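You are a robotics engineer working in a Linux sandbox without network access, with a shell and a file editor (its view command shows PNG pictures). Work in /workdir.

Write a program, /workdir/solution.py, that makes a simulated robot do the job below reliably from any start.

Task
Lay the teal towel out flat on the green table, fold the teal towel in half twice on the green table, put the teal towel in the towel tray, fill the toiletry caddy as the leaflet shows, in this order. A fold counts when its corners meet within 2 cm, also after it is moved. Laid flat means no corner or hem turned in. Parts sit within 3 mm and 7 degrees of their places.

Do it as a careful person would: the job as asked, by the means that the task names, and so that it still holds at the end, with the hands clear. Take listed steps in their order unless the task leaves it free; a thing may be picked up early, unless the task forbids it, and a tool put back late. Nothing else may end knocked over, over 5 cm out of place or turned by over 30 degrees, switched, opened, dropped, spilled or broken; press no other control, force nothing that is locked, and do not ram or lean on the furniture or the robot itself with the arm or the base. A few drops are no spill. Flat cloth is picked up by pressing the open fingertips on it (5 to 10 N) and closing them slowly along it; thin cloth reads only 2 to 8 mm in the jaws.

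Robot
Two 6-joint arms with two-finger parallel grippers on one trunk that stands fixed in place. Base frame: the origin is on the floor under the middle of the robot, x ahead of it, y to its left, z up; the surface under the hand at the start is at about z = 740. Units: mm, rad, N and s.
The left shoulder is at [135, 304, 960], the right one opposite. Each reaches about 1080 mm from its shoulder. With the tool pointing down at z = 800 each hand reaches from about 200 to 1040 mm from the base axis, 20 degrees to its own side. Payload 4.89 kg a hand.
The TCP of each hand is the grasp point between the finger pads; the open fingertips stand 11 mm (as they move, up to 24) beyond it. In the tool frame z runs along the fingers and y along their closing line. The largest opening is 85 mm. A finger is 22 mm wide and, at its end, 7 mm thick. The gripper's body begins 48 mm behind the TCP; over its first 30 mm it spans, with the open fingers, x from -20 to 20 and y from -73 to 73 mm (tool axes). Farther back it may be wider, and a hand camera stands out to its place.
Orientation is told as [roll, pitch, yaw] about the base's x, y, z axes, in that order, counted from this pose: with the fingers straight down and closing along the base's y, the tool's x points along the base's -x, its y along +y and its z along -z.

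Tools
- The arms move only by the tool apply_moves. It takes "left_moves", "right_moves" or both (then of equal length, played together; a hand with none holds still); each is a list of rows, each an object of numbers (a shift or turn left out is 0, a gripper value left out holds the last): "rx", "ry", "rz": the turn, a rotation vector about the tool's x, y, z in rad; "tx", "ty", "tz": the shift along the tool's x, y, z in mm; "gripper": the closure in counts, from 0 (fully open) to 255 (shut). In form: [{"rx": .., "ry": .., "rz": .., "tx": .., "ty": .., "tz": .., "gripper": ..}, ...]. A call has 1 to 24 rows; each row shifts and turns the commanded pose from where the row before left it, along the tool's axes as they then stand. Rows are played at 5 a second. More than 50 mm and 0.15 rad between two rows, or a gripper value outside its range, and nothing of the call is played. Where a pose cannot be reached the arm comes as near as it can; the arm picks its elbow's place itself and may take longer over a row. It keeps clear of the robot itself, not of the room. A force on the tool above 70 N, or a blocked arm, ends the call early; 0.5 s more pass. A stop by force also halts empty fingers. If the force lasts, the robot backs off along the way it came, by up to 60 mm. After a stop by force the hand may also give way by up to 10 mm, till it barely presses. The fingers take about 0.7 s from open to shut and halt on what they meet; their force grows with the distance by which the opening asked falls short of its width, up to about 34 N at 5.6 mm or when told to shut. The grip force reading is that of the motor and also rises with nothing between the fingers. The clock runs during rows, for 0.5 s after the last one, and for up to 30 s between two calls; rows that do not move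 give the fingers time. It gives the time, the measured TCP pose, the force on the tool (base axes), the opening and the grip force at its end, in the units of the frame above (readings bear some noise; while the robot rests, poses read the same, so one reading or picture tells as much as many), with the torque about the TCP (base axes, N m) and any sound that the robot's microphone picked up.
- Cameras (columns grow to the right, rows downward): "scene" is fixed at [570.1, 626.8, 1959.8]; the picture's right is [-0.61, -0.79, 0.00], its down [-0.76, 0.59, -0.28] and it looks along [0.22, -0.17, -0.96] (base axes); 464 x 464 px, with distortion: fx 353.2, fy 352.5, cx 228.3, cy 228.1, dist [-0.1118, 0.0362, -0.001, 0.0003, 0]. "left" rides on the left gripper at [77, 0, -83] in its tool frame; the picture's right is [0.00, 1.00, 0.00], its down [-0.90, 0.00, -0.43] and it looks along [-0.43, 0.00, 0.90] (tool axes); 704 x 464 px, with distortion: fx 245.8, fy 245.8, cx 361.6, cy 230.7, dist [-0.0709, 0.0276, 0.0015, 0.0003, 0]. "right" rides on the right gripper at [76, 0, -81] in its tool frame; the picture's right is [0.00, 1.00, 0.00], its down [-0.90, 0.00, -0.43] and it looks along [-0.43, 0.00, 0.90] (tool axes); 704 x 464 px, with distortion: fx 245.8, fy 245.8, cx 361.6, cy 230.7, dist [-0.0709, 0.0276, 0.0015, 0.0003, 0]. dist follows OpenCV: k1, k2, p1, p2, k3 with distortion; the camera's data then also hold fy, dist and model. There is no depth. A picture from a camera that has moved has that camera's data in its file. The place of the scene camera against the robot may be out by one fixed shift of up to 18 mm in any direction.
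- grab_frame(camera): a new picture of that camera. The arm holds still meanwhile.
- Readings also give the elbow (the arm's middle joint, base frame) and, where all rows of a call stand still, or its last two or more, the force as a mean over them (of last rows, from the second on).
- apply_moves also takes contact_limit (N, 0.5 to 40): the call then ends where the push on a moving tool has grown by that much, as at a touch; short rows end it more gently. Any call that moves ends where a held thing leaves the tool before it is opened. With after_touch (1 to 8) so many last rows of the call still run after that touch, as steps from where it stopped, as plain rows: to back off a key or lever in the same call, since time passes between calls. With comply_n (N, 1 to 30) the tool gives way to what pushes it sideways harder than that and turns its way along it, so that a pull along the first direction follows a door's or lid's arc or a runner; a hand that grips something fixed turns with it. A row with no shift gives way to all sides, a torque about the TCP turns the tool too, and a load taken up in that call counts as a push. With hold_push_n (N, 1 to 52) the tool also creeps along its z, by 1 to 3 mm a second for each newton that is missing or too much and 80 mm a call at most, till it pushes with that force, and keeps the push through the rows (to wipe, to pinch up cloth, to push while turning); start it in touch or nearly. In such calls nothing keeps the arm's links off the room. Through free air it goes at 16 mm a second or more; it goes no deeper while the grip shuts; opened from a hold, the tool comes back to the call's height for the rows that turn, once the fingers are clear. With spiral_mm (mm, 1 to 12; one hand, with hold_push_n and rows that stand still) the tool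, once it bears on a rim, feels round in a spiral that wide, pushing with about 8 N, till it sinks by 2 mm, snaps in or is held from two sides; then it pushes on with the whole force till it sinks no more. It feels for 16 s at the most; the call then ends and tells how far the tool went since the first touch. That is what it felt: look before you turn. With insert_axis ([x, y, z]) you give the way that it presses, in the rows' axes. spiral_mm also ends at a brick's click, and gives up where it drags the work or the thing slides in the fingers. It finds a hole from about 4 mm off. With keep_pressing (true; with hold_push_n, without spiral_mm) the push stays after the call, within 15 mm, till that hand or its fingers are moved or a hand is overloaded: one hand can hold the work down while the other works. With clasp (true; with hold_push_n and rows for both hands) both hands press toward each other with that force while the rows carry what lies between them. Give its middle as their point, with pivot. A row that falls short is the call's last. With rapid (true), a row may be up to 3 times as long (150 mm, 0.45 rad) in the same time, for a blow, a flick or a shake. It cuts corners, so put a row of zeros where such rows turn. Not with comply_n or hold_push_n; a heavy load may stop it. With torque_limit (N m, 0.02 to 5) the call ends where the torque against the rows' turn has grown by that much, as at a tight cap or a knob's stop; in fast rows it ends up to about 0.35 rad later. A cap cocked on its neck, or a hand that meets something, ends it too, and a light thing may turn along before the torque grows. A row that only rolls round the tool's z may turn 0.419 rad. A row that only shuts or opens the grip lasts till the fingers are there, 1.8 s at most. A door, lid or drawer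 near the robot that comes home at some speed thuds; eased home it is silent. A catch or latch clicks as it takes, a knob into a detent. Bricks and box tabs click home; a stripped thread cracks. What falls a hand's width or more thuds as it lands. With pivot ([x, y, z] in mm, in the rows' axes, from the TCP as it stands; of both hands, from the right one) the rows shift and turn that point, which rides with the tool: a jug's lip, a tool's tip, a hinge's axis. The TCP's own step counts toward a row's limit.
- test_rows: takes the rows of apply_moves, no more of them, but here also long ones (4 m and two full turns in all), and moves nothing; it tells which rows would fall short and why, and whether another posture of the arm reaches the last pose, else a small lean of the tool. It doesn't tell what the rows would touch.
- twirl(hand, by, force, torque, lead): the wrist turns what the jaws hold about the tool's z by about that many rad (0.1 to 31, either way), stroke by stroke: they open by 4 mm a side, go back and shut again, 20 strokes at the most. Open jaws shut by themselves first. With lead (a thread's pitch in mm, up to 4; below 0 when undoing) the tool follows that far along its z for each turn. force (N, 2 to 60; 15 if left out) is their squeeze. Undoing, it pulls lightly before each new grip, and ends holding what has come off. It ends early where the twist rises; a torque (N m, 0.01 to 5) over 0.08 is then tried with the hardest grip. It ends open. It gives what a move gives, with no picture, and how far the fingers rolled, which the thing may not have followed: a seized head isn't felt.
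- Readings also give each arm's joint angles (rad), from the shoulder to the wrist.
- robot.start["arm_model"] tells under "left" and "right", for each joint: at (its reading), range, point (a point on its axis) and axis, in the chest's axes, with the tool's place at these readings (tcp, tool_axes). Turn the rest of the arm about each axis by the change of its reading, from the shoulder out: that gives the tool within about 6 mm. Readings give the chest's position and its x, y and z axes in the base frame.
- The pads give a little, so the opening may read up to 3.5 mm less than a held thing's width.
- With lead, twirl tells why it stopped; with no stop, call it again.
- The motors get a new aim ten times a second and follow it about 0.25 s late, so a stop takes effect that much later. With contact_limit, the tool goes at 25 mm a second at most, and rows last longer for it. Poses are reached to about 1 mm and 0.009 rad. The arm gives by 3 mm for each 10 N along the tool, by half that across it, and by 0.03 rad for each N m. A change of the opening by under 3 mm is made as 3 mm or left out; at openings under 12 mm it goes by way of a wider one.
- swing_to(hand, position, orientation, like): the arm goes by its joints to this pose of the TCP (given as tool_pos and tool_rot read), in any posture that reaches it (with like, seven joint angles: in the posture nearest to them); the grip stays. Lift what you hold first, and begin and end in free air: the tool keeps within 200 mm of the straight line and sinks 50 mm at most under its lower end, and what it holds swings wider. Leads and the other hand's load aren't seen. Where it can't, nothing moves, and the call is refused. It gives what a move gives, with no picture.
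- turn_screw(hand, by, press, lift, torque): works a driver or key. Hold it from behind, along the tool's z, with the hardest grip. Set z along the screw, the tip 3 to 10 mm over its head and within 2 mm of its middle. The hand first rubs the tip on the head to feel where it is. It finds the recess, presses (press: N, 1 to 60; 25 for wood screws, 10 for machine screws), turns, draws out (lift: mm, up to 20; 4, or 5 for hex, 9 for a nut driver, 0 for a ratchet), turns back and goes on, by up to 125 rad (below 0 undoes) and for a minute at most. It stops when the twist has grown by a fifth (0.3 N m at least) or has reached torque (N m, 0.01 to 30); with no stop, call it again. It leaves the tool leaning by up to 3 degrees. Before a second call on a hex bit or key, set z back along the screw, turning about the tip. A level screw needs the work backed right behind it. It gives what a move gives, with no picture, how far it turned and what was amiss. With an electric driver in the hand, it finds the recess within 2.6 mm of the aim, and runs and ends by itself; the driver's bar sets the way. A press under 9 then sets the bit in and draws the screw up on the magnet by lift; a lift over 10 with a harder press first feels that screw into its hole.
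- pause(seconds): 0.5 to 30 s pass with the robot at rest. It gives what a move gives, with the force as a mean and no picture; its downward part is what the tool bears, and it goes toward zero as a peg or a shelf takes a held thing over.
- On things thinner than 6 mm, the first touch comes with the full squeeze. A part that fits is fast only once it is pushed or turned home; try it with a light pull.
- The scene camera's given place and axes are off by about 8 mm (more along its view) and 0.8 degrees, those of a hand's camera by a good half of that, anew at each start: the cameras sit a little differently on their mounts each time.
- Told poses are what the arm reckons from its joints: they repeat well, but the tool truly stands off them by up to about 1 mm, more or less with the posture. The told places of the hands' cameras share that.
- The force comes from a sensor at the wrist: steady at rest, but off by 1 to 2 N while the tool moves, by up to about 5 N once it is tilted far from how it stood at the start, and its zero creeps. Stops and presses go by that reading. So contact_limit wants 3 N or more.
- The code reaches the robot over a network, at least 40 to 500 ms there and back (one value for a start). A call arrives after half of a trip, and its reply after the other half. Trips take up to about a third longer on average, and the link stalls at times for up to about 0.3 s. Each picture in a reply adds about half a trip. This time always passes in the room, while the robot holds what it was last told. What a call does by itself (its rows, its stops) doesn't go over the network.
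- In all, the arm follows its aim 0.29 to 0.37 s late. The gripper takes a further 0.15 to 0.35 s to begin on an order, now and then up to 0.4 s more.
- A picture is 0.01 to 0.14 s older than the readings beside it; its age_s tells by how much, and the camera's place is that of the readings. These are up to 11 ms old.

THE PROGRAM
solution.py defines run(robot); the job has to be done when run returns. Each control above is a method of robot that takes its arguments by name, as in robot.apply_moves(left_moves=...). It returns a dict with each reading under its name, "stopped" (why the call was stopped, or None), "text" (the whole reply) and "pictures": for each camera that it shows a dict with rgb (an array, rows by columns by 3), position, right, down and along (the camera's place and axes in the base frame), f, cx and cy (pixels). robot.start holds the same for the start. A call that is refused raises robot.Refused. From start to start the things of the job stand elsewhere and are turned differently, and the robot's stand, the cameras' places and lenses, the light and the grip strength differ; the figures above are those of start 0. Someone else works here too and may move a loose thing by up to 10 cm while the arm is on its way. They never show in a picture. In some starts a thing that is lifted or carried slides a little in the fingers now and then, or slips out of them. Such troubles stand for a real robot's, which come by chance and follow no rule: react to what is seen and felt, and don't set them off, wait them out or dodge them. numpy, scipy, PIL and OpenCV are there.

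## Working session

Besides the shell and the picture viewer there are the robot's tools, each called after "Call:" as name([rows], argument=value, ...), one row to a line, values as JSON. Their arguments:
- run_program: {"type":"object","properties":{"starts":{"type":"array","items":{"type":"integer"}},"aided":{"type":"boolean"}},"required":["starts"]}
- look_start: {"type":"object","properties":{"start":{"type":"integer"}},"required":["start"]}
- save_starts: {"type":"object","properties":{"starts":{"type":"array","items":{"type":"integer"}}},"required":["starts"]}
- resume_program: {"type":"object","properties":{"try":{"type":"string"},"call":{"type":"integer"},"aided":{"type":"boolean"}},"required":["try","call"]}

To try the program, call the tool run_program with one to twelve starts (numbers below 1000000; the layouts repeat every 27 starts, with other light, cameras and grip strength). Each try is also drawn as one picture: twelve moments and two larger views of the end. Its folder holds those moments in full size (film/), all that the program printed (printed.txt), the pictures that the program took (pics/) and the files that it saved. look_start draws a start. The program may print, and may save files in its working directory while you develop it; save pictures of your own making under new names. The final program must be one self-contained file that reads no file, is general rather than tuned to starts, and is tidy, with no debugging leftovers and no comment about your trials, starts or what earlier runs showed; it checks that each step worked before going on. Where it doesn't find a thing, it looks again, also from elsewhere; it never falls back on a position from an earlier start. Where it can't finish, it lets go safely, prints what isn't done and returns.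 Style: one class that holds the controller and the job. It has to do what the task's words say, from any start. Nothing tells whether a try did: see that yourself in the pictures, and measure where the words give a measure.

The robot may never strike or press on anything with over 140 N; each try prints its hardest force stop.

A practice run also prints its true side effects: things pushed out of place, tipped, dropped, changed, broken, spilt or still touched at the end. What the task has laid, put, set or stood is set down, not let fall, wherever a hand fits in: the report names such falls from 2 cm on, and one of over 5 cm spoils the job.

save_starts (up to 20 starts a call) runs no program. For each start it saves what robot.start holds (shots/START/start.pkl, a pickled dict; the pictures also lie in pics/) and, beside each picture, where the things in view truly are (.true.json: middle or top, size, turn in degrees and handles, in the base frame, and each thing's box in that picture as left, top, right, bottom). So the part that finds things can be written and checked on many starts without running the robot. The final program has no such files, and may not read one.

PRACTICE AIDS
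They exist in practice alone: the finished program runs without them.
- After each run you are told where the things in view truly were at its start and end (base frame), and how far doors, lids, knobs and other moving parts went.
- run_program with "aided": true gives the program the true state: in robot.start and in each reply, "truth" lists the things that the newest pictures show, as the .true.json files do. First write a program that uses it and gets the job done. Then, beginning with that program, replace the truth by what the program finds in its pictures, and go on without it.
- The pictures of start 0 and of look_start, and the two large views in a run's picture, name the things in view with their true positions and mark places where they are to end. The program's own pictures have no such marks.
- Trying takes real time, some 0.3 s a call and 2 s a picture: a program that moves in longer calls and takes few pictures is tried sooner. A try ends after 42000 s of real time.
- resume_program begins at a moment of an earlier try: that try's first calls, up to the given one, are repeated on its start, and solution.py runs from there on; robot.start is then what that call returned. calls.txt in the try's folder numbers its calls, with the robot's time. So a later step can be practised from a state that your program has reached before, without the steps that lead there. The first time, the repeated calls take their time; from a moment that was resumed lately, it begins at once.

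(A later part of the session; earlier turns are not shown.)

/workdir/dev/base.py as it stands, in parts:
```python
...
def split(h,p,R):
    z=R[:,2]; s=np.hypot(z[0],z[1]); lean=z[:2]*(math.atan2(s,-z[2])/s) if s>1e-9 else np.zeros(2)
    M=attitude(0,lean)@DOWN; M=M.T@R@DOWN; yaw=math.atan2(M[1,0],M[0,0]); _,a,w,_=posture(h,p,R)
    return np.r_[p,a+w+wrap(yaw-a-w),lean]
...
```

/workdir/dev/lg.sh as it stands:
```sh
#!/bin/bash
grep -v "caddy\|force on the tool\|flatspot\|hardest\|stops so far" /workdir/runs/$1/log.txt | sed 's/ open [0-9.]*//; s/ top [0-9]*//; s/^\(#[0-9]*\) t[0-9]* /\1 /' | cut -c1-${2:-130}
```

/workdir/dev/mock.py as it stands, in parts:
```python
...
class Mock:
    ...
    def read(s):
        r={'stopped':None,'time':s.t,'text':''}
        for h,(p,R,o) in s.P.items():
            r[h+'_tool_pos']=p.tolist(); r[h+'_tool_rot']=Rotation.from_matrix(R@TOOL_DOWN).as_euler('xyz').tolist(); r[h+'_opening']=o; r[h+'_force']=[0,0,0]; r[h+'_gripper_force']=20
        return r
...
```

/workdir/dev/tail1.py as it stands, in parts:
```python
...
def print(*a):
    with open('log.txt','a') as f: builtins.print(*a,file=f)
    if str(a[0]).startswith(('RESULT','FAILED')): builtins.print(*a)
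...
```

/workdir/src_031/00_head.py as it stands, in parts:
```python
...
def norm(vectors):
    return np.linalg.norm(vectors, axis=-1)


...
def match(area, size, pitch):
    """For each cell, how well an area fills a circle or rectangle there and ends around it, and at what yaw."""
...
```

```bash
cd /workdir; diff <(sed -n '/def first_corner/,/def take_flap/p' src_030/30_towel.py) /dev/null | sed 's/^< //' ; for s in 0 7 13 22 26 18 1 12 20 15 16 9; do echo "== $s"; grep -B1 "pinch r" runs/031_start$s/log.txt | grep -v "^--\|carry\|force on" | sed 's/^#[0-9]* t[0-9]* //' | cut -c1-60| tr '\n' ';' ; echo; done
```

```text
1,67d0
    def first_corner(self, shape):
        """Where to take a crumpled towel: at a sharp corner near the robot, else far out on its rim."""
        centre, options = shape.line.mean(0), list(shape.corners)
        for point in shape.line[::15]:
            inward = unit(bearing(centre - point))
            options.append(Corner(point + INSET * inward, inward, 100 - norm(point - centre) / 10))
        for corner in sorted(options, key=lambda corner: corner.flaw + corner.point[1] / 40):
            point = corner.point + INSET * corner.inward
            if self.room(point) > 22 and point[1] > 20 and not self.strain('left', point, 1060):
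                return corner
        return Corner(centre, unit(0), 0)

    def corner_grip(self, hand, corner, depth=INSET):
        """The pose for pinching a corner: closing along its bisector, if the hand can stand upright there."""
        tip = self.world(corner.point + depth * corner.inward)
        if hand == 'left' and distance(hand, tip) < 940:
            yaws = [yaw for yaw in self.heading - bearing(corner.inward) + np.array([PI, -PI]) / 2 if self.can_turn_to(tip[:2], yaw)]
            return aim(hand, tip, min(yaws, key=lambda yaw: math.cos(yaw - self.heading)), azimuth(hand, tip))
        across = corner.inward @ unit(self.heading - azimuth(hand, tip))
        return outward(hand, self.world(corner.point + (depth + 14 * across ** 4) * corner.inward))

    def open_out(self, shape, depth):
        """Get hold of a diagonal, from it of a short edge, and lay the towel out.

        The lowest point of a hanging towel is a corner, and below two opposite corners the other two hang free.
        Each is laid on the table to be pinched up. If the first grip was not at a corner, one is left lying open.
        """
        corner = self.first_corner(shape)
        self.pinch({'left': self.corner_grip('left', corner, depth)})
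        tail = self.lay_tail(corner.inward)
        width = norm(self.tip('left') - raised(tail.point, 0))
        if width < 420:
            self.carry({'left': outward('left', self.world((50, 350), 30))}, step=25)
            return self.let_go(['left'])
        self.pinch({'right': self.corner_grip('right', tail)})
        end = np.array([self.flat_spot()[0] + 35, 360, -.35])
        self.carry({'right': outward('right', self.world(self.tip('right')[:2] + (10, 0), 170), .5)}, step=30, rest=0)
        for path, rest in ((((250, 380),), 6), (((250, 290), (200, 230), (70, 115), (0, 55)), 1)):
            self.carry(*({hand: outward(hand, self.world(placed(end, (offset, -back)), height), lean)
                          for hand, offset, lean in (('right', 0, .8), ('left', width + 10, 0))} for back, height in path),
                       step=25, rest=rest)
        self.let_go(['left'])
        self.take_flap(end[:2] + (55, -235))

    def lay_tail(self, inward):
        """Lift the towel by the left hand and draw it out along the table; gives the corner that trails."""
        spot = np.array([self.lane_edge(100) + 22, 90, .5])
        yaw = coordinates('left', *self.pose('left'))[3] + bearing(inward) - spot[2] + self.variant * PI

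        def held(x, height):
            tip = self.world(placed(spot, (x, 0)), height)
            return {'left': aim('left', tip, yaw + PI * (not self.can_turn_to(tip[:2], yaw)), azimuth('left', tip))}

        self.shift(['left'], 110 * UP, step=30, rest=0)
        for turn in (PI, PI / 3, 0):
            self.carry(held(200, 380), held(130, 580), held(-20, 590), step=30, rest=5)
            self.carry(held(-20, 505), held(430, 170), step=22)
            self.move({'right': outward('right', self.world(spot[:2] - (20, 0), 150), .45)}, opening=85, rest=2)
            shape = trace(share([self.look('right')], ['teal'], self.world(MAP, 3)) > .55)
            for corner in sorted(shape.corners if shape else [], key=lambda corner: corner.point @ unit(spot[2]))[:1]:
                if corner.flaw < 10 and self.room(corner.point) > 3 and not self.strain('right', corner.point, 1025):
                    return corner
            self.withdraw()
            yaw += turn
        raise RuntimeError("the towel's lowest corner did not come to lie open")

    def take_flap(self, expected):
== 0

== 7
tail (-187,486) f5 in -23 d 460;pinch r(-157,475,6) o0.0;tail (-181,473) f6 in -45 d 447;pinch r(-158,453,6) o0.0;tail (-203,476) f5 in -51 d 457;pinch r(-183,454,5) o0.0;
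== 13
tail (-193,496) f5 in -75 d 454;pinch r(-184,473,7) o0.0;tail (-175,488) f4 in -17 d 446;pinch r(-143,479,10) o0.0;tail (-263,448) f7 in -35 d 496;pinch r(-239,431,6) o2.9;tail (-243,415) f7 in 0 d 459;pinch r(-213,415,6) o2.4;tail (-210,475) f6 in -40 d 465;pinch r(-185,456,8) o0.0;tail (-235,422) f4 in -13 d 462;pinch r(-205,415,7) o0.0;
== 22
tail (-217,477) f4 in -13 d 460;pinch r(-188,471,4) o0.0;tail (-195,472) f7 in -40 d 451;pinch r(-171,453,4) o0.0;tail (-219,451) f3 in -16 d 460;pinch r(-190,444,4) o0.0;tail (-192,536) f4 in -49 d 483;pinch r(-171,515,5) o0.0;tail (-172,544) f8 in -56 d 460;pinch r(-154,521,6) o6.5;
== 26
tail (-199,440) f6 in -14 d 437;pinch r(-168,433,9) o0.0;tail (-231,431) f7 in -39 d 458;pinch r(-208,413,6) o0.0;tail (-208,475) f5 in -43 d 460;pinch r(-184,455,7) o0.0;tail (-179,506) f4 in -15 d 457;pinch r(-148,499,10) o0.0;tail (-198,465) f8 in 1 d 447;pinch r(-166,466,9) o2.9;tail (-252,431) f4 in -16 d 475;pinch r(-224,422,5) o3.1;tail (-221,499) f9 in -42 d 481;pinch r(-197,481,6) o0.0;
== 18
tail (-191,501) f4 in -25 d 461;pinch r(-163,489,7) o0.0;tail (-226,470) f8 in -44 d 468;pinch r(-205,451,5) o0.0;tail (-199,480) f3 in -14 d 466;pinch r(-169,473,8) o0.0;tail (-191,452) f4 in -18 d 443;pinch r(-162,443,8) o0.0;tail (-225,472) f5 in -41 d 473;pinch r(-202,453,5) o0.0;tail (-228,456) f4 in -29 d 468;pinch r(-202,442,6) o3.2;
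== 1
tail (-74,488) f5 in -47 d 471;pinch r(-50,467,7) o0.0;tail (-121,359) f6 in 15 d 449;pinch r(-92,367,5) o0.0;tail (-142,389) f6 in -48 d 475;pinch r(-123,368,4) o3.1;NEAR (125,71) (126,71,3) (103,466,11) (-186,458,6) (-171,47,;pinch r(-159,55,130) o35.1 l(108,79,131) o35.1;
== 12
tail (-108,479) f3 in -49 d 469;pinch r(-87,458,4) o0.0;tail (-87,485) f4 in -47 d 461;pinch r(-65,466,4) o0.0;tail (-86,467) f4 in -75 d 449;pinch r(-78,447,4) o0.0;tail (-99,459) f4 in -43 d 452;pinch r(-76,440,4) o0.0;tail (-97,446) f5 in -43 d 443;pinch r(-74,427,5) o2.8;
== 20
tail (-107,452) f4 in -46 d 443;pinch r(-84,432,6) o0.0;tail (-132,438) f5 in -19 d 462;pinch r(-103,428,6) o0.0;tail (-133,392) f4 in -11 d 441;pinch r(-104,386,5) o0.0;
== 15
tail (-192,420) f8 in -36 d 462;pinch r(-168,402,4) o0.0;tail (-145,483) f6 in -42 d 446;pinch r(-121,465,5) o0.0;tail (-189,466) f5 in -12 d 470;pinch r(-160,459,4) o3.1;tail (-134,503) f3 in -52 d 453;pinch r(-114,483,6) o0.0;tail (-163,505) f5 in -26 d 467;pinch r(-135,493,5) o0.0;
== 16
tail (-129,416) f4 in -17 d 443;pinch r(-99,407,8) o8.0;tail (-161,376) f9 in -21 d 445;pinch r(-134,365,5) o0.0;tail (-104,491) f6 in -22 d 453;pinch r(-70,483,9) o0.0;tail (-157,361) f5 in -16 d 438;pinch r(-128,353,5) o0.0;tail (-146,457) f3 in -44 d 469;pinch r(-124,437,5) o0.0;tail (-154,417) f4 in -17 d 454;pinch r(-125,409,5) o0.0;tail (-182,432) f4 in -41 d 482;pinch r(-160,414,4) o0.0;tail (-171,412) f4 in -17 d 470;pinch r(-143,404,5) o0.0;
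== 9
tail (-168,454) f5 in -21 d 449;pinch r(-139,444,7) o0.0;tail (-193,468) f6 in -46 d 477;pinch r(-171,447,5) o0.0;tail (-167,466) f3 in -44 d 459;pinch r(-143,447,6) o0.0;tail (-221,384) f6 in -3 d 467;pinch r(-192,383,5) o6.7;
```

```bash
cd /workdir; for r in 029 030; do for d in runs/${r}_start*; do echo "== $d"; grep " tail \|pinch" $d/log.txt | sed 's/^#[0-9]* t[0-9]* //' | cut -c1-60| head -7 | tr '\n' ';' ; echo; done; done
```

```text
== runs/029_start1
pinch l(9,162,4) o0.0;pinch l(-57,194,14) o7.4;tail right (-4,274,291) o2.7 | (-35,281,263) (-3,207,511) (-;tail left (-15,287,256) o5.1 | (-71,208,613) (-9,104,379) (-;tail right (-13,243,202) o2.3 | (33,272,174) (-1,158,439) (-;pinch l(-7,405,11) o7.0;tail right (-19,228,219) o3.5 | (9,230,191) (-86,179,435) (-;
== runs/029_start12

== runs/029_start13
pinch l(97,141,3) o6.7;tail right (-108,188,176) o2.9 | (-47,179,391) (-113,183,144;pinch r(-122,150,11) o0.0;pinch l(1,327,6) o8.0;tail right (-182,189,261) o2.4 | (-124,247,590) (-110,197,25;tail left (-175,163,232) o3.5 | (-171,164,201) (-213,232,386;tail right (-113,240,259) o3.2 | (-142,180,622) (-169,215,29;
== runs/029_start15
pinch l(107,141,3) o6.2;tail right (-64,215,156) o2.7 | (17,181,398) (-62,214,139) (;pinch r(-115,132,4) o6.2;pinch l(-184,116,4) o3.5;pinch r(-181,93,4) o5.9 l(80,42,3) o7.0;pinch r(-153,36,3) o2.7 l(113,47,4) o5.9;pinch r(-182,146,4) o10.9;
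== runs/029_start16
pinch l(117,140,3) o6.4;tail right (-56,219,164) o3.2 | (16,156,399) (-54,214,141) (;pinch r(-106,147,5) o8.0;pinch l(-174,119,4) o6.0;pinch r(-167,54,4) o2.8 l(98,42,4) o6.9;pinch r(-163,40,4) o4.8 l(100,44,4) o6.9;pinch r(-124,146,4) o10.8;
== runs/029_start2
pinch l(108,139,3) o5.6;tail right (-59,210,163) o3.2 | (22,192,397) (-73,213,140) (;pinch r(-114,153,5) o6.4;pinch l(-179,119,3) o4.1;pinch l(82,47,3) o2.8;tail right (-133,193,166) o4.1 | (-60,202,635) (-88,236,242);pinch r(-112,166,4) o6.0;
== runs/029_start20

== runs/029_start22
pinch l(116,141,3) o6.0;tail right (-102,189,158) o2.9 | (-26,177,393) (-108,193,141;pinch r(-75,149,15) o25.2;pinch l(42,228,19) o8.4;tail right (-189,236,371) o0.0 | (-88,226,646) (-43,192,429);pinch l(21,224,7) o6.5;tail right (-106,268,222) o4.3 | (-153,211,288) (-98,184,622;
== runs/029_start26

== runs/029_start5

== runs/029_start9

== runs/030_start0
pinch l(100,140,3) o5.5;tail (-193,103) f5 in 38 d 463;pinch r(-216,129,143) o34.7;pinch l(-85,83,6) o4.4;pinch l(-99,381,3) o6.0;tail (-171,107) f7 in 46 d 445;pinch r(-157,120,7) o5.5;
== runs/030_start1
pinch l(5,160,4) o0.0;pinch l(80,129,5) o2.7;pinch l(73,128,5) o3.9;tail (-153,180) f8 in -28 d 426;pinch r(-131,169,4) o6.6;pinch l(-3,126,6) o3.1;tail (-122,184) f5 in -16 d 402;
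== runs/030_start12
pinch l(128,141,3) o4.0;tail (-128,106) f5 in 30 d 433;pinch r(-106,118,2) o6.4;pinch l(-64,146,4) o5.6;pinch r(-114,30,4) o5.2 l(149,44,5) o6.8;pinch r(-118,149,3) o10.4;pinch l(389,264,29) o6.0;
== runs/030_start13
pinch l(101,139,3) o6.1;tail (-165,110) f6 in 27 d 438;pinch r(-151,120,8) o3.2;pinch l(-109,98,4) o5.6;pinch r(-175,24,10) o6.7 l(87,40,3) o6.1;pinch l(24,167,9) o8.3;pinch l(-108,116,6) o0.0;
== runs/030_start15
pinch l(107,140,3) o3.9;tail (-191,105) f4 in 39 d 461;pinch r(-174,119,3) o6.6;pinch l(-70,136,3) o3.9;pinch l(105,62,3) o5.5;tail (-127,111) f7 in 27 d 407;pinch l(-63,74,11) o7.0;
== runs/030_start16
pinch l(118,141,3) o6.4;tail (-175,96) f5 in 52 d 467;pinch r(-163,112,4) o6.9;pinch l(-77,141,4) o6.9;pinch l(89,29,3) o6.4;tail (-165,67) f9 in 33 d 472;pinch r(-145,80,4) o6.9;
== runs/030_start2
pinch l(108,140,3) o6.0;tail (-188,115) f6 in 37 d 462;pinch r(-170,129,2) o6.0;pinch l(-87,141,3) o6.0;pinch l(76,42,3) o5.6;tail (-125,119) f7 in 14 d 410;pinch l(-107,124,6) o4.3;
== runs/030_start20
pinch l(73,105,6) o0.0;pinch l(-78,176,9) o8.2;tail (-64,93) f5 in 7 d 378;pinch l(-5,66,6) o7.5;tail (-130,101) f7 in 23 d 427;pinch r(-105,112,4) o6.5;pinch l(-92,209,6) o6.1;
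== runs/030_start22
pinch l(117,140,3) o5.5;tail (-145,92) f6 in -5 d 443;pinch r(-114,90,6) o3.1;pinch l(-66,128,5) o5.5;pinch r(-155,133,5) o6.5 l(102,66,5) o5.5;pinch r(-154,95,6) o5.5 l(111,62,4) o6.0;pinch r(-170,147,5) o10.8;
== runs/030_start5
pinch l(108,140,3) o5.5;tail (-171,107) f5 in 36 d 449;pinch r(-152,121,4) o5.5;pinch l(-111,148,4) o3.6;pinch r(-172,34,4) o2.9 l(94,50,4) o4.0;pinch r(-184,144,4) o8.4;
== runs/030_start7
pinch l(108,140,4) o5.9;tail (-159,70) f8 in 52 d 449;pinch r(-327,181,151) o0.0;pinch l(-75,55,12) o7.6;pinch l(21,343,8) o3.1;pinch l(63,131,6) o7.3;pinch l(-15,141,4) o8.4;
== runs/030_start9
pinch l(99,141,4) o5.5;tail (-146,108) f7 in 39 d 425;pinch r(-129,121,7) o6.4;pinch l(43,173,6) o6.7;pinch l(-49,132,5) o0.0;pinch l(-57,134,7) o0.0;pinch l(-62,143,8) o0.0;
```

```bash
cd /workdir; dev/lg.sh 031_start0 150 | grep -v " carry" | head -70
```

```text
RESULT variant 0
#15 cal right [ 656.4  150.   769.1 -134.7] [ -0.7  -1.7 -12.7   0.4  -0.5   0.3] 0.95
#28 cal left [ 656.6  149.6  768.8 -134.6] [-5.5 -3.5 -8.6 -0.  -0.3  0.5] 0.98
#38 table [-10.2 420.8] 45.17 z 739.8
#38 parts 9
#42 SEE (69,301,3) (-65,242,2) (-128,278,9) (110,129,6)
      area 0.253 box (209,212) room 105 (-46,159)f7 (-109,155)f19 (-128,285)f29 (-51,283)f25 (48,305)f21 (72,290)f30 (65,306)f22 (87,248)f17 (86,262)f
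#46 pinch l(99,139,3) o5.5
#54 tail (-220,435) f23 in -46 d 449
#58  letgo (41,295,3) (-222,435,11) (-158,295,13) (82,318,76)
#63 pinch l(-208,425,6) o6.9
#70 tail (-175,512) f22 in -58 d 451
#74  letgo (-94,356,3) (31,276,44) (86,410,3) (-183,501,5)
#79 pinch l(-166,498,7) o6.9
#87 tail (-182,459) f4 in -16 d 428
#91  letgo (-13,277,12) (-183,458,3) (-158,340,3) (36,300,13)
#95 pinch l(-166,454,3) o3.9
#102 tail (-157,511) f17 in -67 d 439
#106  letgo (-153,302,3) (46,284,56) (24,182,3) (-173,478,3)
no diagonal of the towel was found
#114 SEE (-153,302,3) (46,284,56) (24,182,3) (-173,478,3)
      area 0.420 box (184,415) room 59 (24,182)f5 (-153,303)f3 (-154,516)f10 (158,223)f10
#118 pinch l(36,204,4) o0.0
the fingers did not catch the towel
#126 SEE (-154,302,3) (38,281,58) (23,176,3) (-172,478,3)
      area 0.401 box (181,418) room 56 (23,178)f5 (-156,306)f4 (-161,521)f11 (115,283)f11 (116,288)f17 (143,215)f8
#130 pinch l(-143,318,4) o0.0
the fingers did not catch the towel
#138 SEE (-158,299,3) (38,279,57) (23,176,3) (-172,478,3)
      area 0.411 box (185,418) room 57 (23,178)f5 (-159,304)f7 (-162,521)f11 (112,286)f16 (119,284)f16 (143,216)f7
#143 pinch l(123,228,6) o7.1
#150 tail (-161,377) f6 in 11 d 375
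#154  letgo (-151,371,3) (164,271,10) (158,183,14) (-113,455,4)
#159 pinch l(-143,381,9) o0.0
the fingers did not catch the towel
#167 SEE (-159,369,3) (155,278,10) (152,191,16) (-127,456,3)
      area 0.366 box (138,388) room 69 (72,220)f25 (-153,367)f9 (-103,489)f9 (74,367)f18 (166,301)f14 (168,314)f27 (171,191)f22
#171 pinch l(152,294,10) o6.4
#179 tail (-127,407) f25 in -49 d 364
#183  letgo (-129,396,4) (107,168,10) (93,368,3) (-41,356,2)
#187 pinch l(-116,395,7) o6.0
#194 tail (-235,395) f33 in 1 d 446
#198  letgo (60,246,49) (-125,421,12) (-236,393,3) (81,359,3)
#203 pinch l(-219,397,29) o0.0
the fingers did not catch the towel
#211 SEE (60,247,49) (-125,421,12) (-236,393,3) (81,359,3)
      area 0.379 box (175,400) room 1 (-231,404)f30 (-94,485)f2 (82,350)f21 (138,314)f14 (161,281)f15 (119,218)f12
#215 pinch l(137,280,9) o3.7
#223 tail (-113,423) f5 in -70 d 352
#227  letgo (145,355,49) (-32,319,21) (-113,421,3) (24,442,5)
#232 pinch l(-107,407,4) o4.4
    #233 stopped in row 4 (left hand): the held thing left the tool; the comman | stopped in row 4 (left hand): the held thing left the tool; the comm
the towel slipped from the fingers
#243 SEE (144,355,50) (-37,327,16) (-109,440,3) (20,441,5)
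      area 0.382 box (211,307) room 59 (-129,298)f9 (-108,444)f9 (19,378)f22 (-7,412)f11 (21,444)f11 (157,364)f10 (180,315)f7 (70,193)f13
#247 pinch l(147,342,8) o6.0
#254 tail (-224,341) f9 in 0 d 415
#258  letgo (116,295,33) (-51,493,13) (-188,379,3) (103,259,2)
#263 pinch l(-208,342,29) o0.0
the fingers did not catch the towel
#271 SEE (116,295,33) (-51,493,13) (-185,378,3) (103,259,2)
      area 0.498 box (232,343) room 3 (-201,364)f11 (-48,499)f4 (132,314)f21 (49,199)f11
#275 pinch l(104,245,15) o7.1
#282 tail (-144,356) f7 in 2 d 349
#286  letgo (166,348,3) (-89,371,7) (-144,362,17) (155,293,3)
#291 pinch l(-128,357,4) o0.0
the fingers did not catch the towel
FAILED the towel does not lie folded in its tray
```

```bash
cd /workdir; dev/lg.sh 030_start15 150 | sed -n 6,36p;  dev/lg.sh 030_start5 150 | sed -n 6,30p
```

```text
#42 SEE (79,301,3) (-57,243,2) (-119,280,9) (119,129,6)
      area 0.258 box (208,212) room 58 (-51,175)f17 (-99,156)f20 (-123,285)f29 (-39,286)f26 (73,300)f22 (91,269)f39 (91,281)f25 (120,131)f5 (28,101)f1
#46 pinch l(107,140,3) o3.9
#50  carry l(-200,81,591) | (-177,133,343) (-229,77,103) (-160,50,218) (-201,82,600)
#52  carry l(193,296,168) | (136,221,3) (-190,105,3) (-14,170,3) (189,294,176)
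#55 tail (-191,105) f4 in 39 d 461
#59 pinch r(-174,119,3) o6.6
#60  carry r(-163,118,167) | (124,214,3) (-178,118,160) (1,146,3) (189,294,177)
#62  carry r(-227,125,380) l(216,-36,379) | (72,-1,193) (-238,126,370) (-89,73,156) (210,-41,389)
#63  carry r(-141,359,55) l(300,198,55) | (102,89,7) (-151,357,45) (-72,118,3) (293,189,60)
#65  letgo (102,94,7) (-151,357,45) (-74,118,3) (300,219,15)
#69 NEAR (-86,125) (102,94,7) (-151,357,45) (-74,118,3) (300,219,15)
      found [-75.6 118. ] f4
#73 pinch l(-70,136,3) o3.9
#74  carry l(105,138,456) r(-121,139,460) | (-26,191,111) (-134,139,453) (119,136,462) (104,161,67)
#75  carry r(-122,-85,424) l(102,-84,425) | (-11,-18,82) (-134,-82,417) (117,-86,428) (105,-27,38)
#77  carry r(-133,214,105) l(103,215,104) | (-49,-4,-86) (-147,213,102) (117,214,107) (77,-12,-129)
#78   drape {'lead': -20.1, 'width': 236.3}
#79  carry r(-135,395,14) l(103,415,14) | (-21,69,3) (-147,391,12) (116,411,20) (119,51,4)
#81  letgo (-21,70,3) (-131,471,3) (122,459,5) (118,50,4)
#86 SEE (-21,70,3) (-131,471,3) (122,459,5) (118,50,4)
      area 0.821 box (267,431) room 18 (-96,43)f5 (-147,477)f15 (125,463)f9 (116,50)f4
#90 pinch l(105,62,3) o5.5
#93  carry l(-199,80,590) | (-229,128,323) (-176,108,85) (-313,34,220) (-199,80,590)
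#95  carry l(195,294,168) | (46,270,5) (-126,113,10) (-108,161,10) (195,293,167)
#97 tail (-127,111) f7 in 27 d 407
#98  carry l(50,351,30) | (45,274,3) (-126,113,10) (-108,161,10) (50,351,29)
#100  letgo (45,274,3) (-126,113,10) (-108,161,10) (42,348,3)
#105 SEE (45,274,3) (-126,113,10) (-108,161,10) (42,348,3)
      area 0.366 box (178,347) room 4 (-70,59)f8 (-129,111)f7 (18,316)f20 (81,364)f19 (133,334)f19
#109 pinch l(-63,74,11) o7.0
#42 SEE (78,300,3) (-58,243,2) (-120,279,9) (118,128,6)
      area 0.257 box (209,212) room 32 (-41,164)f15 (-78,168)f26 (-99,155)f17 (-115,279)f31 (-31,289)f28 (73,299)f26 (92,266)f21 (92,267)f21 (121,130)
#46 pinch l(108,140,3) o5.5
#50  carry l(-194,82,588) | (-163,131,340) (-215,92,99) (-160,49,216) (-195,82,597)
#52  carry l(201,295,169) | (133,219,3) (-200,135,3) (-13,189,3) (196,293,177)
#58  carry l(-191,83,592) | (-139,168,351) (-204,80,97) (-270,32,223) (-189,77,601)
#60  carry l(201,294,167) | (128,227,6) (-172,107,8) (16,42,3) (201,286,175)
#62 tail (-171,107) f5 in 36 d 449
#66 pinch r(-152,121,4) o5.5
#67  carry r(-142,120,165) | (131,229,4) (-157,120,156) (-7,24,3) (201,286,175)
#68  carry r(-251,126,379) l(180,-32,380) | (55,24,166) (-264,124,365) (-150,36,168) (174,-37,389)
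#69  carry r(-167,360,55) l(265,201,54) | (77,83,5) (-180,356,41) (-116,128,3) (259,193,60)
#71  letgo (77,85,5) (-180,356,41) (-120,129,3) (271,206,11)
#75 NEAR (-110,125) (77,85,5) (-180,356,41) (-120,129,3) (271,206,11)
      found [-118.9  129.4] f3
#79 pinch l(-111,148,4) o3.6
#80  carry l(81,141,456) r(-146,140,460) | (-187,96,80) (-162,139,451) (92,149,449) (99,132,66)
#81  carry r(-146,-86,424) l(79,-85,424) | (-174,-123,41) (-162,-82,415) (88,-79,415) (111,-79,40)
#83  carry r(-185,215,104) l(80,215,104) | (-196,-14,-137) (-204,213,100) (90,222,95) (98,-18,-132)
#84   drape {'lead': -6.6, 'width': 262.3}
#85  carry r(-185,408,13) l(78,413,13) | (-185,23,5) (-203,402,9) (86,425,13) (113,40,3)
#87  letgo (-185,23,5) (-201,437,16) (87,448,7) (112,41,3)
#92 SEE (-185,23,5) (-201,437,16) (87,448,7) (112,41,3)
      area 1.020 box (301,425) room 18 (-188,22)f6 (-206,444)f6 (88,455)f7 (110,39)f5
RESULT flat t223
```

```bash
cd /workdir; ls runs/031_start0 runs/031_start0/pics | head -20; sed -n 43,48p runs/031_start0/calls.txt | cut -c1-400; ls runs | sed 's/_start.*//' | sort | uniq -c | tr '\n' ' '
```

```text
runs/031_start0:
calls.txt
film
film.png
log.txt
pics
printed.txt
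solution.py
state.bin

runs/031_start0/pics:
000_left.json
000_left.png
000_right.json
000_right.png
000_scene.json
000_scene.png
003_scene.json
003_scene.png
005_right.json
43 84.5 s apply_moves
44 86.3 s apply_moves
45 88.7 s apply_moves
46 96.2 s apply_moves
47 97.8 s apply_moves
48 103.3 s apply_moves
      1 002       1 003       1 004       1 005       1 006       1 007       1 008       1 009       1 010       1 011       1 012       1 013       1 014       1 015       1 016       1 017       1 018       1 019       1 020      12 021       3 022       6 023       6 024       6 027       1 028      11 029      12 030      12 031 
```

```bash
cd /workdir; cat > dev/pinchstat.py <<'EOF'
import re,sys,glob,math,numpy as np
RB={}
for s in (0,4,7,8,11,13,14,18,19,22,23,26): RB[s]=(-1155,306)
for s in (2,3,5,6,10,15,16,17,20,24): RB[s]=(-1055,106)
for s in (1,12,21,25): RB[s]=(-1054,156)
RB[9]=(-1105,206)
rows=[]
for d in sorted(glob.glob('/workdir/runs/03[01]_start*')):
    run=d.split('/')[-1]; s=int(run.split('start')[1])%27; Q=None; prev=''; L=open(d+'/log.txt').read().split('\n')
    for n,l in enumerate(L):
        m=re.findall(r'\((-?\d+),(-?\d+),(-?\d+)\)',l.split('|')[-1]) if ' open ' in l and 'top' in l else None
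        if m and len(m)>=4: Q=np.array(m[-4:],float); prev=l
        p=re.match(r'#(\d+) t\d+ pinch ([lr])\((-?\d+),(-?\d+),(-?\d+)\) o([\d.]+)$',l)
        if p and Q is not None:
            h=p[2]; tip=np.array([float(p[3]),float(p[4])]); z=int(p[5]); o=float(p[6])
            i=np.linalg.norm(Q[:,:2]-tip,axis=1).argmin(); v=tip-Q[i,:2]; dep=np.linalg.norm(v)
            if dep>45 or z>12 or Q[i,2]>6: continue
            base=np.array(RB[s])+((594,-594) if h=='l' else 0); dist=np.linalg.norm(tip-base); az=math.degrees(math.atan2(*(tip-base)[::-1])); b=math.degrees(math.atan2(v[1],v[0]))
            kind='flap' if 'NEAR' in prev else ''
            ask=(az-b+180)%360-180
            if h=='l': ang=0 if dist<940 else 90-abs((ask+90)%180-90)
            else:
                roll=np.clip(ask-5.7,0,57) if run.startswith('031') else 0
                ang=90-abs((ask-roll+90)%180-90)
            slip='slip' if any('left the tool' in x for x in L[n+1:n+3]) else ''
            rows.append((h,kind,i%2,round(ang),round(dep),o,z,int(Q[i,2]),int(dist),slip,run,p[1],i))
for r in sorted(rows): print(*r)
EOF
python3 dev/pinchstat.py > /tmp/ps.txt; python3 - <<'EOF'
import collections
G=collections.defaultdict(list)
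for l in open('/tmp/ps.txt'):
    t=l.replace('l  ','l - ',1).replace('r  ','r - ',1).split()
    h,kind,par,ang,dep,o=t[0],t[1],t[2],int(t[3]),int(t[4]),t[5]
    G[(h,kind,'par'+par,'ang%d'%(15*round(ang/15)),'dep%d'%(8*round(dep/8)))].append(o+('s' if 'slip' in l else ''))
for k in sorted(G): print(*k,':',' '.join(G[k]))
EOF
```

```text
l - par0 ang0 dep16 : 3.9 0.0 2.8 6.0 8.2 2.7 2.9 4.4s 2.7 2.7 5.2 2.7 2.8 4.7 7.3 2.9 3.5 4.5 0.0 0.0 3.1 4.4 6.8 6.6
l - par0 ang0 dep24 : 6.5 8.1 0.0 0.0 5.9 0.0 0.0 0.0 6.8
l - par0 ang0 dep32 : 0.0 5.2s 7.6 8.9
l - par0 ang0 dep8 : 2.4 0.0 0.0 0.0
l - par0 ang15 dep16 : 6.4
l - par0 ang30 dep16 : 2.9
l - par0 ang30 dep40 : 5.6
l - par0 ang60 dep24 : 0.0
l - par0 ang75 dep24 : 5.9
l - par1 ang0 dep16 : 2.1 8.3 1.4 5.5 6.4 6.4 3.9 5.1 6.0 6.1 3.6 3.9 4.0 4.0 4.0 5.5 5.5 5.5 5.9 5.9 6.0 6.4 8.0 3.9 3.9 4.3 5.5 5.5 5.9 6.0 6.1 6.4 6.4 6.4 6.4 6.4 6.5 6.9 7.1 3.9 5.5 5.5 5.7 6.0 6.5 6.7 6.9 3.9 5.5 6.1 6.4 4.3s 4.4 5.6 7.1 7.1 7.1
l - par1 ang0 dep24 : 5.2 6.0 0.0 5.9 6.9 5.1 6.5 6.0
l - par1 ang0 dep32 : 5.3s 8.1 6.7 8.0 6.4 6.5
l - par1 ang0 dep40 : 5.4 6.6 7.6s
l - par1 ang0 dep8 : 8.4 7.6 2.4 6.7
l - par1 ang15 dep16 : 3.2 5.5
l - par1 ang15 dep8 : 6.4
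l - par1 ang30 dep16 : 7.4 4.8
l flap par0 ang0 dep16 : 3.9 5.6 4.1 5.5 4.1 6.0 6.9
l flap par0 ang0 dep24 : 3.6 6.0 6.0 6.4 5.6 6.0
l flap par1 ang0 dep16 : 5.5 5.7
l flap par1 ang0 dep24 : 6.1
l flap par1 ang0 dep32 : 6.7
r - par0 ang45 dep32 : 2.0
r - par0 ang60 dep24 : 6.6
r - par0 ang75 dep24 : 6.5
r - par0 ang90 dep32 : 0.0 0.0 0.0 2.8 3.1 0.0 3.1 3.1 0.0 0.0 3.2 0.0
r - par1 ang0 dep40 : 6.4
r - par1 ang15 dep24 : 8.0s
r - par1 ang30 dep16 : 5.6 6.9
r - par1 ang30 dep24 : 7.4
r - par1 ang45 dep24 : 6.0 6.6
r - par1 ang60 dep16 : 0.0
r - par1 ang60 dep24 : 6.9 7.1
r - par1 ang75 dep24 : 4.3
r - par1 ang75 dep32 : 3.1
r - par1 ang90 dep24 : 0.0
r - par1 ang90 dep32 : 0.0 0.0 0.0 0.0 0.0 2.9s 0.0 0.0 0.0 0.0 0.0 0.0 0.0 0.0 0.0 0.0 0.0 0.0 2.4s 0.0
```

```bash
cd /workdir; for d in runs/029_* runs/030_* runs/031_*; do grep -B1 -A1 "left the tool" $d/log.txt | grep -v "^--" | sed 's/; the comm.*//; s/ open [0-9.]*//; s/ top [0-9]*//; s/stopped in //' | cut -c1-100 | sed "s|^|${d#runs/} |"; done | grep -v "towel slipped" | head -100
```

```text
029_start20 #162 t319  take True check [-0.2 -0.1] 0.79 at [ 0.2  0.3 14.9] 18.1
029_start20     #164 row 10 (left hand): the held thing left the tool
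029_start20 #165 t324   caddy True 0.84 [-0.1  0.1  0.1 -0.1]
029_start20 #369 t722  take True check [1.  0.7] 0.71 at [ 0.  -0.1 19. ] 18.1
029_start20     #371 row 6 (left hand): the held thing left the tool
029_start20 #372 t726   caddy True 0.85 [-0.1 -0.1 -0.1  0. ]
029_start26 #99 t188   caddy True 0.94 [-0.1 -0.2  0.2  0. ]
029_start26     #101 row 6 (left hand): the held thing left the tool
029_start26 #101 t191   settle 1 [-0.3  0.   0.6]
030_start0 #160 t407 pinch l(65,68,4) o5.3
030_start0     #161 row 3 (left hand): the held thing left the tool
030_start0 #164 t421  carry l(-202,81,589) | (82,457,7) (86,47,3) (-31,81,3) (-192,436,7)
030_start1 #83 t221   flatspot [-179.   46.    0.]
030_start1     #84 row 19 (left hand): the held thing left the tool
030_start1 #86 t229  letgo (127,219,5) (-120,198,6) (83,122,3) (-34,378,11)
030_start13 #93 t263 pinch r(-175,24,10) o6.7 l(87,40,3) o6.1
030_start13     #94 row 4 (right hand): the held thing left the tool
030_start13 #94 t264  carry r(-179,48,76) OFF(10,-6,-202) l(86,63,78) OFF(10,-10,-202) | (-178,5,3) (-210,420,9)
030_start2 #109 t277 pinch l(-107,124,6) o4.3
030_start2     #111 row 9 (left hand): the held thing left the tool
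030_start2 #111 t281  carry l(-16,178,341) OFF(193,56,-249) | (74,261,3) (-75,35,4) (-134,158,6) (52,345,22)
030_start7 #83 t187 pinch l(-75,55,12) o7.6
030_start7     #84 row 4 (left hand): the held thing left the tool
030_start7 #86 t199  carry l(-204,81,589) | (-51,266,3) (-54,77,3) (-22,171,3) (-65,383,34)
031_start0 #232 t639 pinch l(-107,407,4) o4.4
031_start0     #233 row 4 (left hand): the held thing left the tool
031_start0 #235 t651  carry l(-318,512,560) | (144,355,50) (-37,327,16) (-109,440,3) (20,441,5)
031_start12 #206 t621  carry l(-215,473,561) | (-269,520,124) (-203,489,264) (-250,438,518) (-148,402,272)
031_start12     #207 row 24 (left hand): the held thing left the tool
031_start12 #207 t626  carry l(117,294,266) OFF(-44,-142,95) | (-120,461,3) (40,387,8) (78,242,3) (65,285,6)
031_start13 #181 t571   flatspot [-206.   46.    0.]
031_start13     #182 row 5 (right hand): the held thing left the tool
031_start13 #182 t573  carry r(-232,431,131) OFF(-1,-1,-38) | (4,304,10) (-259,440,3) (-24,431,3) (152,238,173)
031_start13 #244 t775 pinch l(-123,419,6) o6.4
031_start13     #245 row 3 (left hand): the held thing left the tool
031_start13 #247 t787  carry l(-312,494,559) | (-175,299,3) (51,310,14) (141,127,9) (-153,416,4)
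031_start13 #319 t1020   flatspot [-206.   46.    0.]
031_start13     #320 row 3 (right hand): the held thing left the tool
031_start13 #320 t1022  carry r(-209,414,78) OFF(-2,-1,-90) | (-2,217,5) (-243,412,3) (-62,396,3) (151,247,170)
031_start15 RESULT MOVED #163 toiletry caddy [12.0, -28.0, 5.0]
031_start15     #163 row 7 (left hand): the held thing left the tool
031_start15 #163 t468 pinch l(-197,421,26) o0.0
031_start16 #58 t145   flatspot [-185.   28.    0.]
031_start16     #59 row 6 (right hand): the held thing left the tool
031_start16 #59 t147  carry r(-89,409,166) | (104,211,3) (-117,430,4) (-28,337,3) (228,220,173)
031_start18 #211 t596 tail (-169,381) f7 in 3 d 396
031_start18     #213 row 18 (left hand): the held thing left the tool
031_start18 #213 t603  carry l(91,276,63) OFF(6,22,33) | (74,173,3) (-147,393,3) (-98,408,3) (158,258,34)
031_start22 #319 t958   flatspot [-158.    81.4   -6.9]
031_start22     #320 row 9 (right hand): the held thing left the tool
031_start22 #320 t960  carry r(-124,-52,427) OFF(-7,-41,2) l(101,-87,426) OFF(9,-9,1) | (238,-128,55) (154,-95,4
031_start7 #306 t837 pinch l(-232,365,29) o2.5
031_start7     #308 row 14 (left hand): the held thing left the tool
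031_start7 #308 t841  carry l(-30,341,432) OFF(95,303,-126) | (25,398,33) (70,445,3) (65,306,32) (-49,458,3)
031_start9 #107 t307 pinch l(-13,202,6) o5.2
031_start9     #108 row 3 (left hand): the held thing left the tool
031_start9 #110 t316  carry l(-282,482,560) | (-18,297,5) (-104,110,3) (-13,232,3) (2,358,3)
```

```bash
cd /workdir; dev/lg.sh 031_start15 150 | awk -F'[# ]' '($2>=140 && $2<=170) || ($2>=335 && $2<=350)'; grep -n "MOVED\|hardest" runs/031_start15/log.txt; echo; dev/lg.sh 031_start7 150 | awk -F'[# ]' '($2>=40 && $2<=60) ||($2>=335 && $2<=352)'
```

```text
#143 SEE (-125,229,15) (-26,128,3) (73,198,3) (-34,405,3)
#148 pinch l(54,200,4) o3.1
#151  carry l(-264,514,557) | (-334,537,50) (-318,488,288) (-262,517,555) (-240,473,171)
#153  carry l(203,259,173) | (-214,428,15) (41,269,6) (205,258,169) (8,401,9)
#155 tail (-213,421) f11 in -3 d 480
#157  carry l(114,306,31) | (-214,428,15) (41,270,4) (115,304,28) (8,401,9)
#159  letgo (-214,428,15) (39,268,3) (105,307,46) (9,399,9)
#163 pinch l(-197,421,26) o0.0
#336  carry l(202,250,171) | (192,238,141) (-62,307,3) (-15,535,3) (134,352,17)
#338 tail (-31,551) f17 in -48 d 417
#340  carry l(113,300,30) | (87,280,22) (-62,307,3) (-15,535,3) (135,351,8)
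#342  letgo (88,268,21) (-62,308,3) (-15,535,3) (134,349,12)
#346 pinch l(-37,506,94) o25.0
53:RESULT MOVED #163 toiletry caddy [12.0, -28.0, 5.0]
57:RESULT MOVED #164 toiletry caddy [-11.0, -15.0, -3.0]
131:RESULT #345 hardest press of base, trunk or arm so far: 80 N

#43 SEE (80,302,3) (-55,244,2) (-118,280,9) (120,130,6)
#47 pinch l(109,140,3) o5.9
#50  carry l(-305,498,558) | (-380,486,299) (-333,540,69) (-280,473,189) (-305,499,568)
#52  carry l(160,238,172) | (41,156,3) (-185,485,3) (-52,338,3) (164,242,181)
#55 tail (-187,486) f5 in -23 d 460
#59 pinch r(-157,475,6) o0.0
#335 pinch l(-122,383,6) o6.7
#338  carry l(-311,492,561) | (-309,499,574) (-412,504,175) (-340,443,54) (-321,566,302)
#340  carry l(153,239,170) | (162,247,179) (-54,484,4) (-236,400,38) (59,321,3)
#342 tail (-247,389) f14 in -22 d 459
#344  carry l(65,288,31) | (74,298,40) (-54,484,4) (-236,400,38) (59,321,3)
#346  letgo (69,304,33) (-54,484,4) (-236,400,38) (59,321,3)
#350 pinch l(-231,383,10) o7.3
```

```bash
cd /workdir; for d in runs/029_* runs/030_* runs/031_*; do python3 - $d <<'EOF'
import sys,re
L=open(sys.argv[1]+'/log.txt').read().split('\n'); flap=False; out=[]
for n,l in enumerate(L):
    if 'pinch r(' in l and ' l(' in l: flap=False; kind='end'
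    if 'pinch r(' in l and ' l(' not in l: kind='flap'; r=l.split('pinch')[1]; tail=[x for x in L[n-8:n] if ' carry' in x or ' tail ' in x][-2:]
    if ' drape ' in l:
        nxt=[k for k in range(n,min(n+14,len(L))) if ' SEE ' in L[k]]
        if nxt and 'lower' not in ' '.join(L[n:nxt[0]]):
            k=nxt[0]; print(sys.argv[1][5:],kind,l.split('drape')[1],re.sub(r' open.*','',L[k].split('SEE')[1]),L[k+1][6:30])
            if kind=='flap': print('        ',r,[re.sub(r' open.*','',x.split('|')[-1])[-70:] for x in tail])
EOF
done
```

```text
029_start1 flap  {'lead': 10.3, 'width': 229.5}  (111,51,3) (115,467,11) (-123,480,7) (-185,89,3) area 0.906 box (298,421)
          r(-66,179,6) o6.6 [' (-90,-18,334) (-285,139,382) (-135,81,180) (151,-37,381)', ' (23,204,20) (-179,356,67) (-97,161,4) (256,190,66)']
029_start15 flap  {'lead': -4.9, 'width': 245.0}  (93,26,3) (119,434,18) (-112,475,7) (-199,87,3) area 0.915 box (297,418)
          r(-115,132,4) o6.2 [' (-16,26,193) (-292,135,363) (-151,70,157) (139,-72,385)', ' (24,109,4) (-182,359,48) (-139,110,3) (246,154,69)']
029_start15 end  {'lead': -6.6, 'width': 265.1}  (118,448,8) (128,36,3) (-169,25,6) (-178,439,14) area 1.026 box (301,423)
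029_start16 flap  {'lead': -14.8, 'width': 228.0}  (115,30,3) (97,444,11) (-111,439,9) (-182,44,3) area 0.908 box (297,419)
          r(-106,147,5) o8.0 [' (-12,14,190) (-278,133,358) (-147,57,151) (149,-68,384)', ' (31,113,4) (-171,355,44) (-132,123,4) (255,156,68)']
029_start16 end  {'lead': 9.3, 'width': 265.7}  (109,445,10) (121,33,3) (-178,28,3) (-181,442,8) area 1.007 box (297,421)
029_start2 flap  {'lead': -22.6, 'width': 237.8}  (95,35,3) (89,448,11) (-159,436,35) (-22,75,3) area 0.758 box (279,417)
          r(-114,153,5) o6.4 [' (-34,20,204) (-304,135,365) (-167,61,167) (139,-69,385)', ' (21,134,7) (-196,355,50) (-139,131,4) (248,155,69)']
029_start2 flap  {'lead': 16.8, 'width': 239.8}  (118,48,3) (102,459,3) (-126,457,5) (-182,58,4) area 0.949 box (301,419)
          r(-86,153,5) o4.8 [' (-66,-56,188) (-264,98,361) (-135,78,144) (123,-34,365)', ' (-13,60,3) (-159,327,47) (-108,132,5) (230,192,51)']
029_start2 end  {'lead': -4.0, 'width': 268.7}  (95,447,8) (106,32,3) (-190,27,7) (-198,441,10) area 1.030 box (301,423)
030_start0 flap  {'lead': -26.9, 'width': 245.0}  (77,466,7) (84,48,3) (-32,82,3) (-194,439,7) area 0.812 box (274,422)
          r(-157,120,7) o5.5 [' (-5,182,3) (189,291,160) (190,238,3) (-170,109,19)', '#124 t294 tail (-171,107) f7 in 46 d 445']
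030_start0 flap  {'lead': -36.5, 'width': 228.2}  (41,456,8) (103,47,3) (-190,7,3) (-239,417,9) area 1.023 box (301,421)
          r(-143,143,9) o6.4 [' (1,148,3) (195,293,170) (174,270,3) (-146,104,6)', '#185 t474 tail (-175,147) f9 in -8 d 432']
030_start12 flap  {'lead': -11.7, 'width': 259.6}  (-129,17,4) (-144,433,13) (146,443,8) (168,36,4) area 1.011 box (301,422)
          r(-106,118,2) o6.4 [' (120,246,4) (-127,106,7) (-70,158,8) (221,295,177)', '#54 t126 tail (-128,106) f5 in 30 d 433']
030_start13 flap  {'lead': -11.1, 'width': 277.5}  (-193,15,4) (-206,433,9) (85,445,8) (104,33,3) area 1.020 box (301,422)
          r(-151,120,8) o3.2 [' (84,239,4) (-167,110,7) (-102,163,8) (194,291,180)', '#55 t140 tail (-165,110) f6 in 27 d 438']
030_start15 flap  {'lead': -20.1, 'width': 236.3}  (-21,70,3) (-131,471,3) (122,459,5) (118,50,4) area 0.821 box (267,431)
          r(-174,119,3) o6.6 [' (136,221,3) (-190,105,3) (-14,170,3) (189,294,176)', '#55 t125 tail (-191,105) f4 in 39 d 461']
030_start16 flap  {'lead': -40.4, 'width': 269.4}  (-47,42,3) (-166,436,4) (105,428,4) (100,17,3) area 0.851 box (279,430)
          r(-163,112,4) o6.9 [' (194,185,13) (-174,95,3) (29,158,3) (213,294,166)', '#61 t148 tail (-175,96) f5 in 52 d 467']
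030_start16 flap  {'lead': -34.3, 'width': 263.9}  (-37,53,3) (-159,448,6) (107,440,4) (107,31,3) area 0.844 box (279,431)
          r(-145,80,4) o6.9 [' (162,278,3) (-163,68,3) (28,224,3) (211,299,170)', '#103 t276 tail (-165,67) f9 in 33 d 472']
030_start16 flap  {'lead': -26.7, 'width': 243.1}  (-25,58,3) (-149,451,8) (93,449,3) (105,36,3) area 0.811 box (259,434)
          r(-158,113,4) o4.3 [' (164,275,3) (-180,104,3) (46,213,3) (212,299,171)', '#145 t400 tail (-182,103) f7 in 23 d 471']
030_start16 flap  {'lead': -39.5, 'width': 246.7}  (-17,41,3) (-137,436,5) (96,423,7) (98,14,3) area 0.767 box (252,433)
          r(-161,117,4) o7.1 [' (167,268,3) (-182,106,3) (42,214,3) (211,297,169)', '#187 t517 tail (-186,107) f9 in 22 d 471']
030_start2 flap  {'lead': -37.5, 'width': 258.8}  (-50,49,3) (-171,444,5) (92,438,5) (91,30,3) area 0.833 box (273,429)
          r(-170,129,2) o6.0 [' (142,224,3) (-186,115,3) (8,190,3) (201,289,175)', '#55 t122 tail (-188,115) f6 in 37 d 462']
030_start2 flap  {'lead': -14.5, 'width': 263.3}  (97,445,13) (98,32,7) (-200,47,3) (-165,449,4) area 0.979 box (299,421)
          r(-134,47,3) o5.6 [' (10,171,3) (205,294,163) (55,287,3) (-141,36,3)', '#137 t347 tail (-144,33) f8 in 55 d 463']
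030_start2 end  {'lead': -6.7, 'width': 267.8}  (99,32,3) (94,446,5) (-197,443,12) (-200,31,3) area 1.025 box (301,422)
030_start20 flap  {'lead': 43.8, 'width': 213.9}  (103,46,3) (158,456,9) (-128,505,9) (-191,97,5) area 1.010 box (300,426)
          r(-105,112,4) o6.5 [' (213,237,144) (-9,233,3) (-128,103,3) (180,284,3)', '#94 t240 tail (-130,101) f7 in 23 d 427']
030_start22 flap  {'lead': -18.0, 'width': 256.9}  (-173,127,3) (-84,487,44) (177,461,6) (116,52,3) area 0.941 box (299,417)
          r(-114,90,6) o3.1 [' (130,250,3) (-142,91,3) (98,121,3) (214,291,171)', '#63 t154 tail (-145,92) f6 in -5 d 443']
030_start22 end  {'lead': 5.3, 'width': 265.6}  (-108,496,9) (-169,89,8) (125,49,3) (181,454,14) area 1.025 box (301,421)
030_start5 flap  {'lead': -6.6, 'width': 262.3}  (-185,23,5) (-201,437,16) (87,448,7) (112,41,3) area 1.020 box (301,425)
          r(-152,121,4) o5.5 [' (128,227,6) (-172,107,8) (16,42,3) (201,286,175)', '#62 t146 tail (-171,107) f5 in 36 d 449']
031_start1 flap  {'lead': -5.1, 'width': 252.6}  (126,71,3) (103,466,11) (-186,458,6) (-171,47,3) area 0.990 box (299,421)
          r(-123,368,4) o3.1 [' (261,203,167) (75,319,3) (-141,389,3) (147,365,13)', '#294 t945 tail (-142,389) f6 in -48 d 475']
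031_start15 flap  {'lead': -35.3, 'width': 243.1}  (-169,372,7) (-7,72,3) (89,33,3) (90,444,10) area 0.698 box (265,414)
          r(-160,459,4) o3.1 [' (-188,466,6) (112,355,3) (191,248,171) (1,351,3)', '#197 t571 tail (-189,466) f5 in -12 d 470']
031_start26 flap  {'lead': -44.6, 'width': 254.6}  (-201,370,17) (-32,123,3) (36,49,3) (71,454,23) area 0.662 box (271,417)
          r(-224,422,5) o3.1 [' (-252,431,3) (108,372,3) (148,242,164) (-157,376,18)', '#362 t1029 tail (-252,431) f4 in -16 d 475']
```

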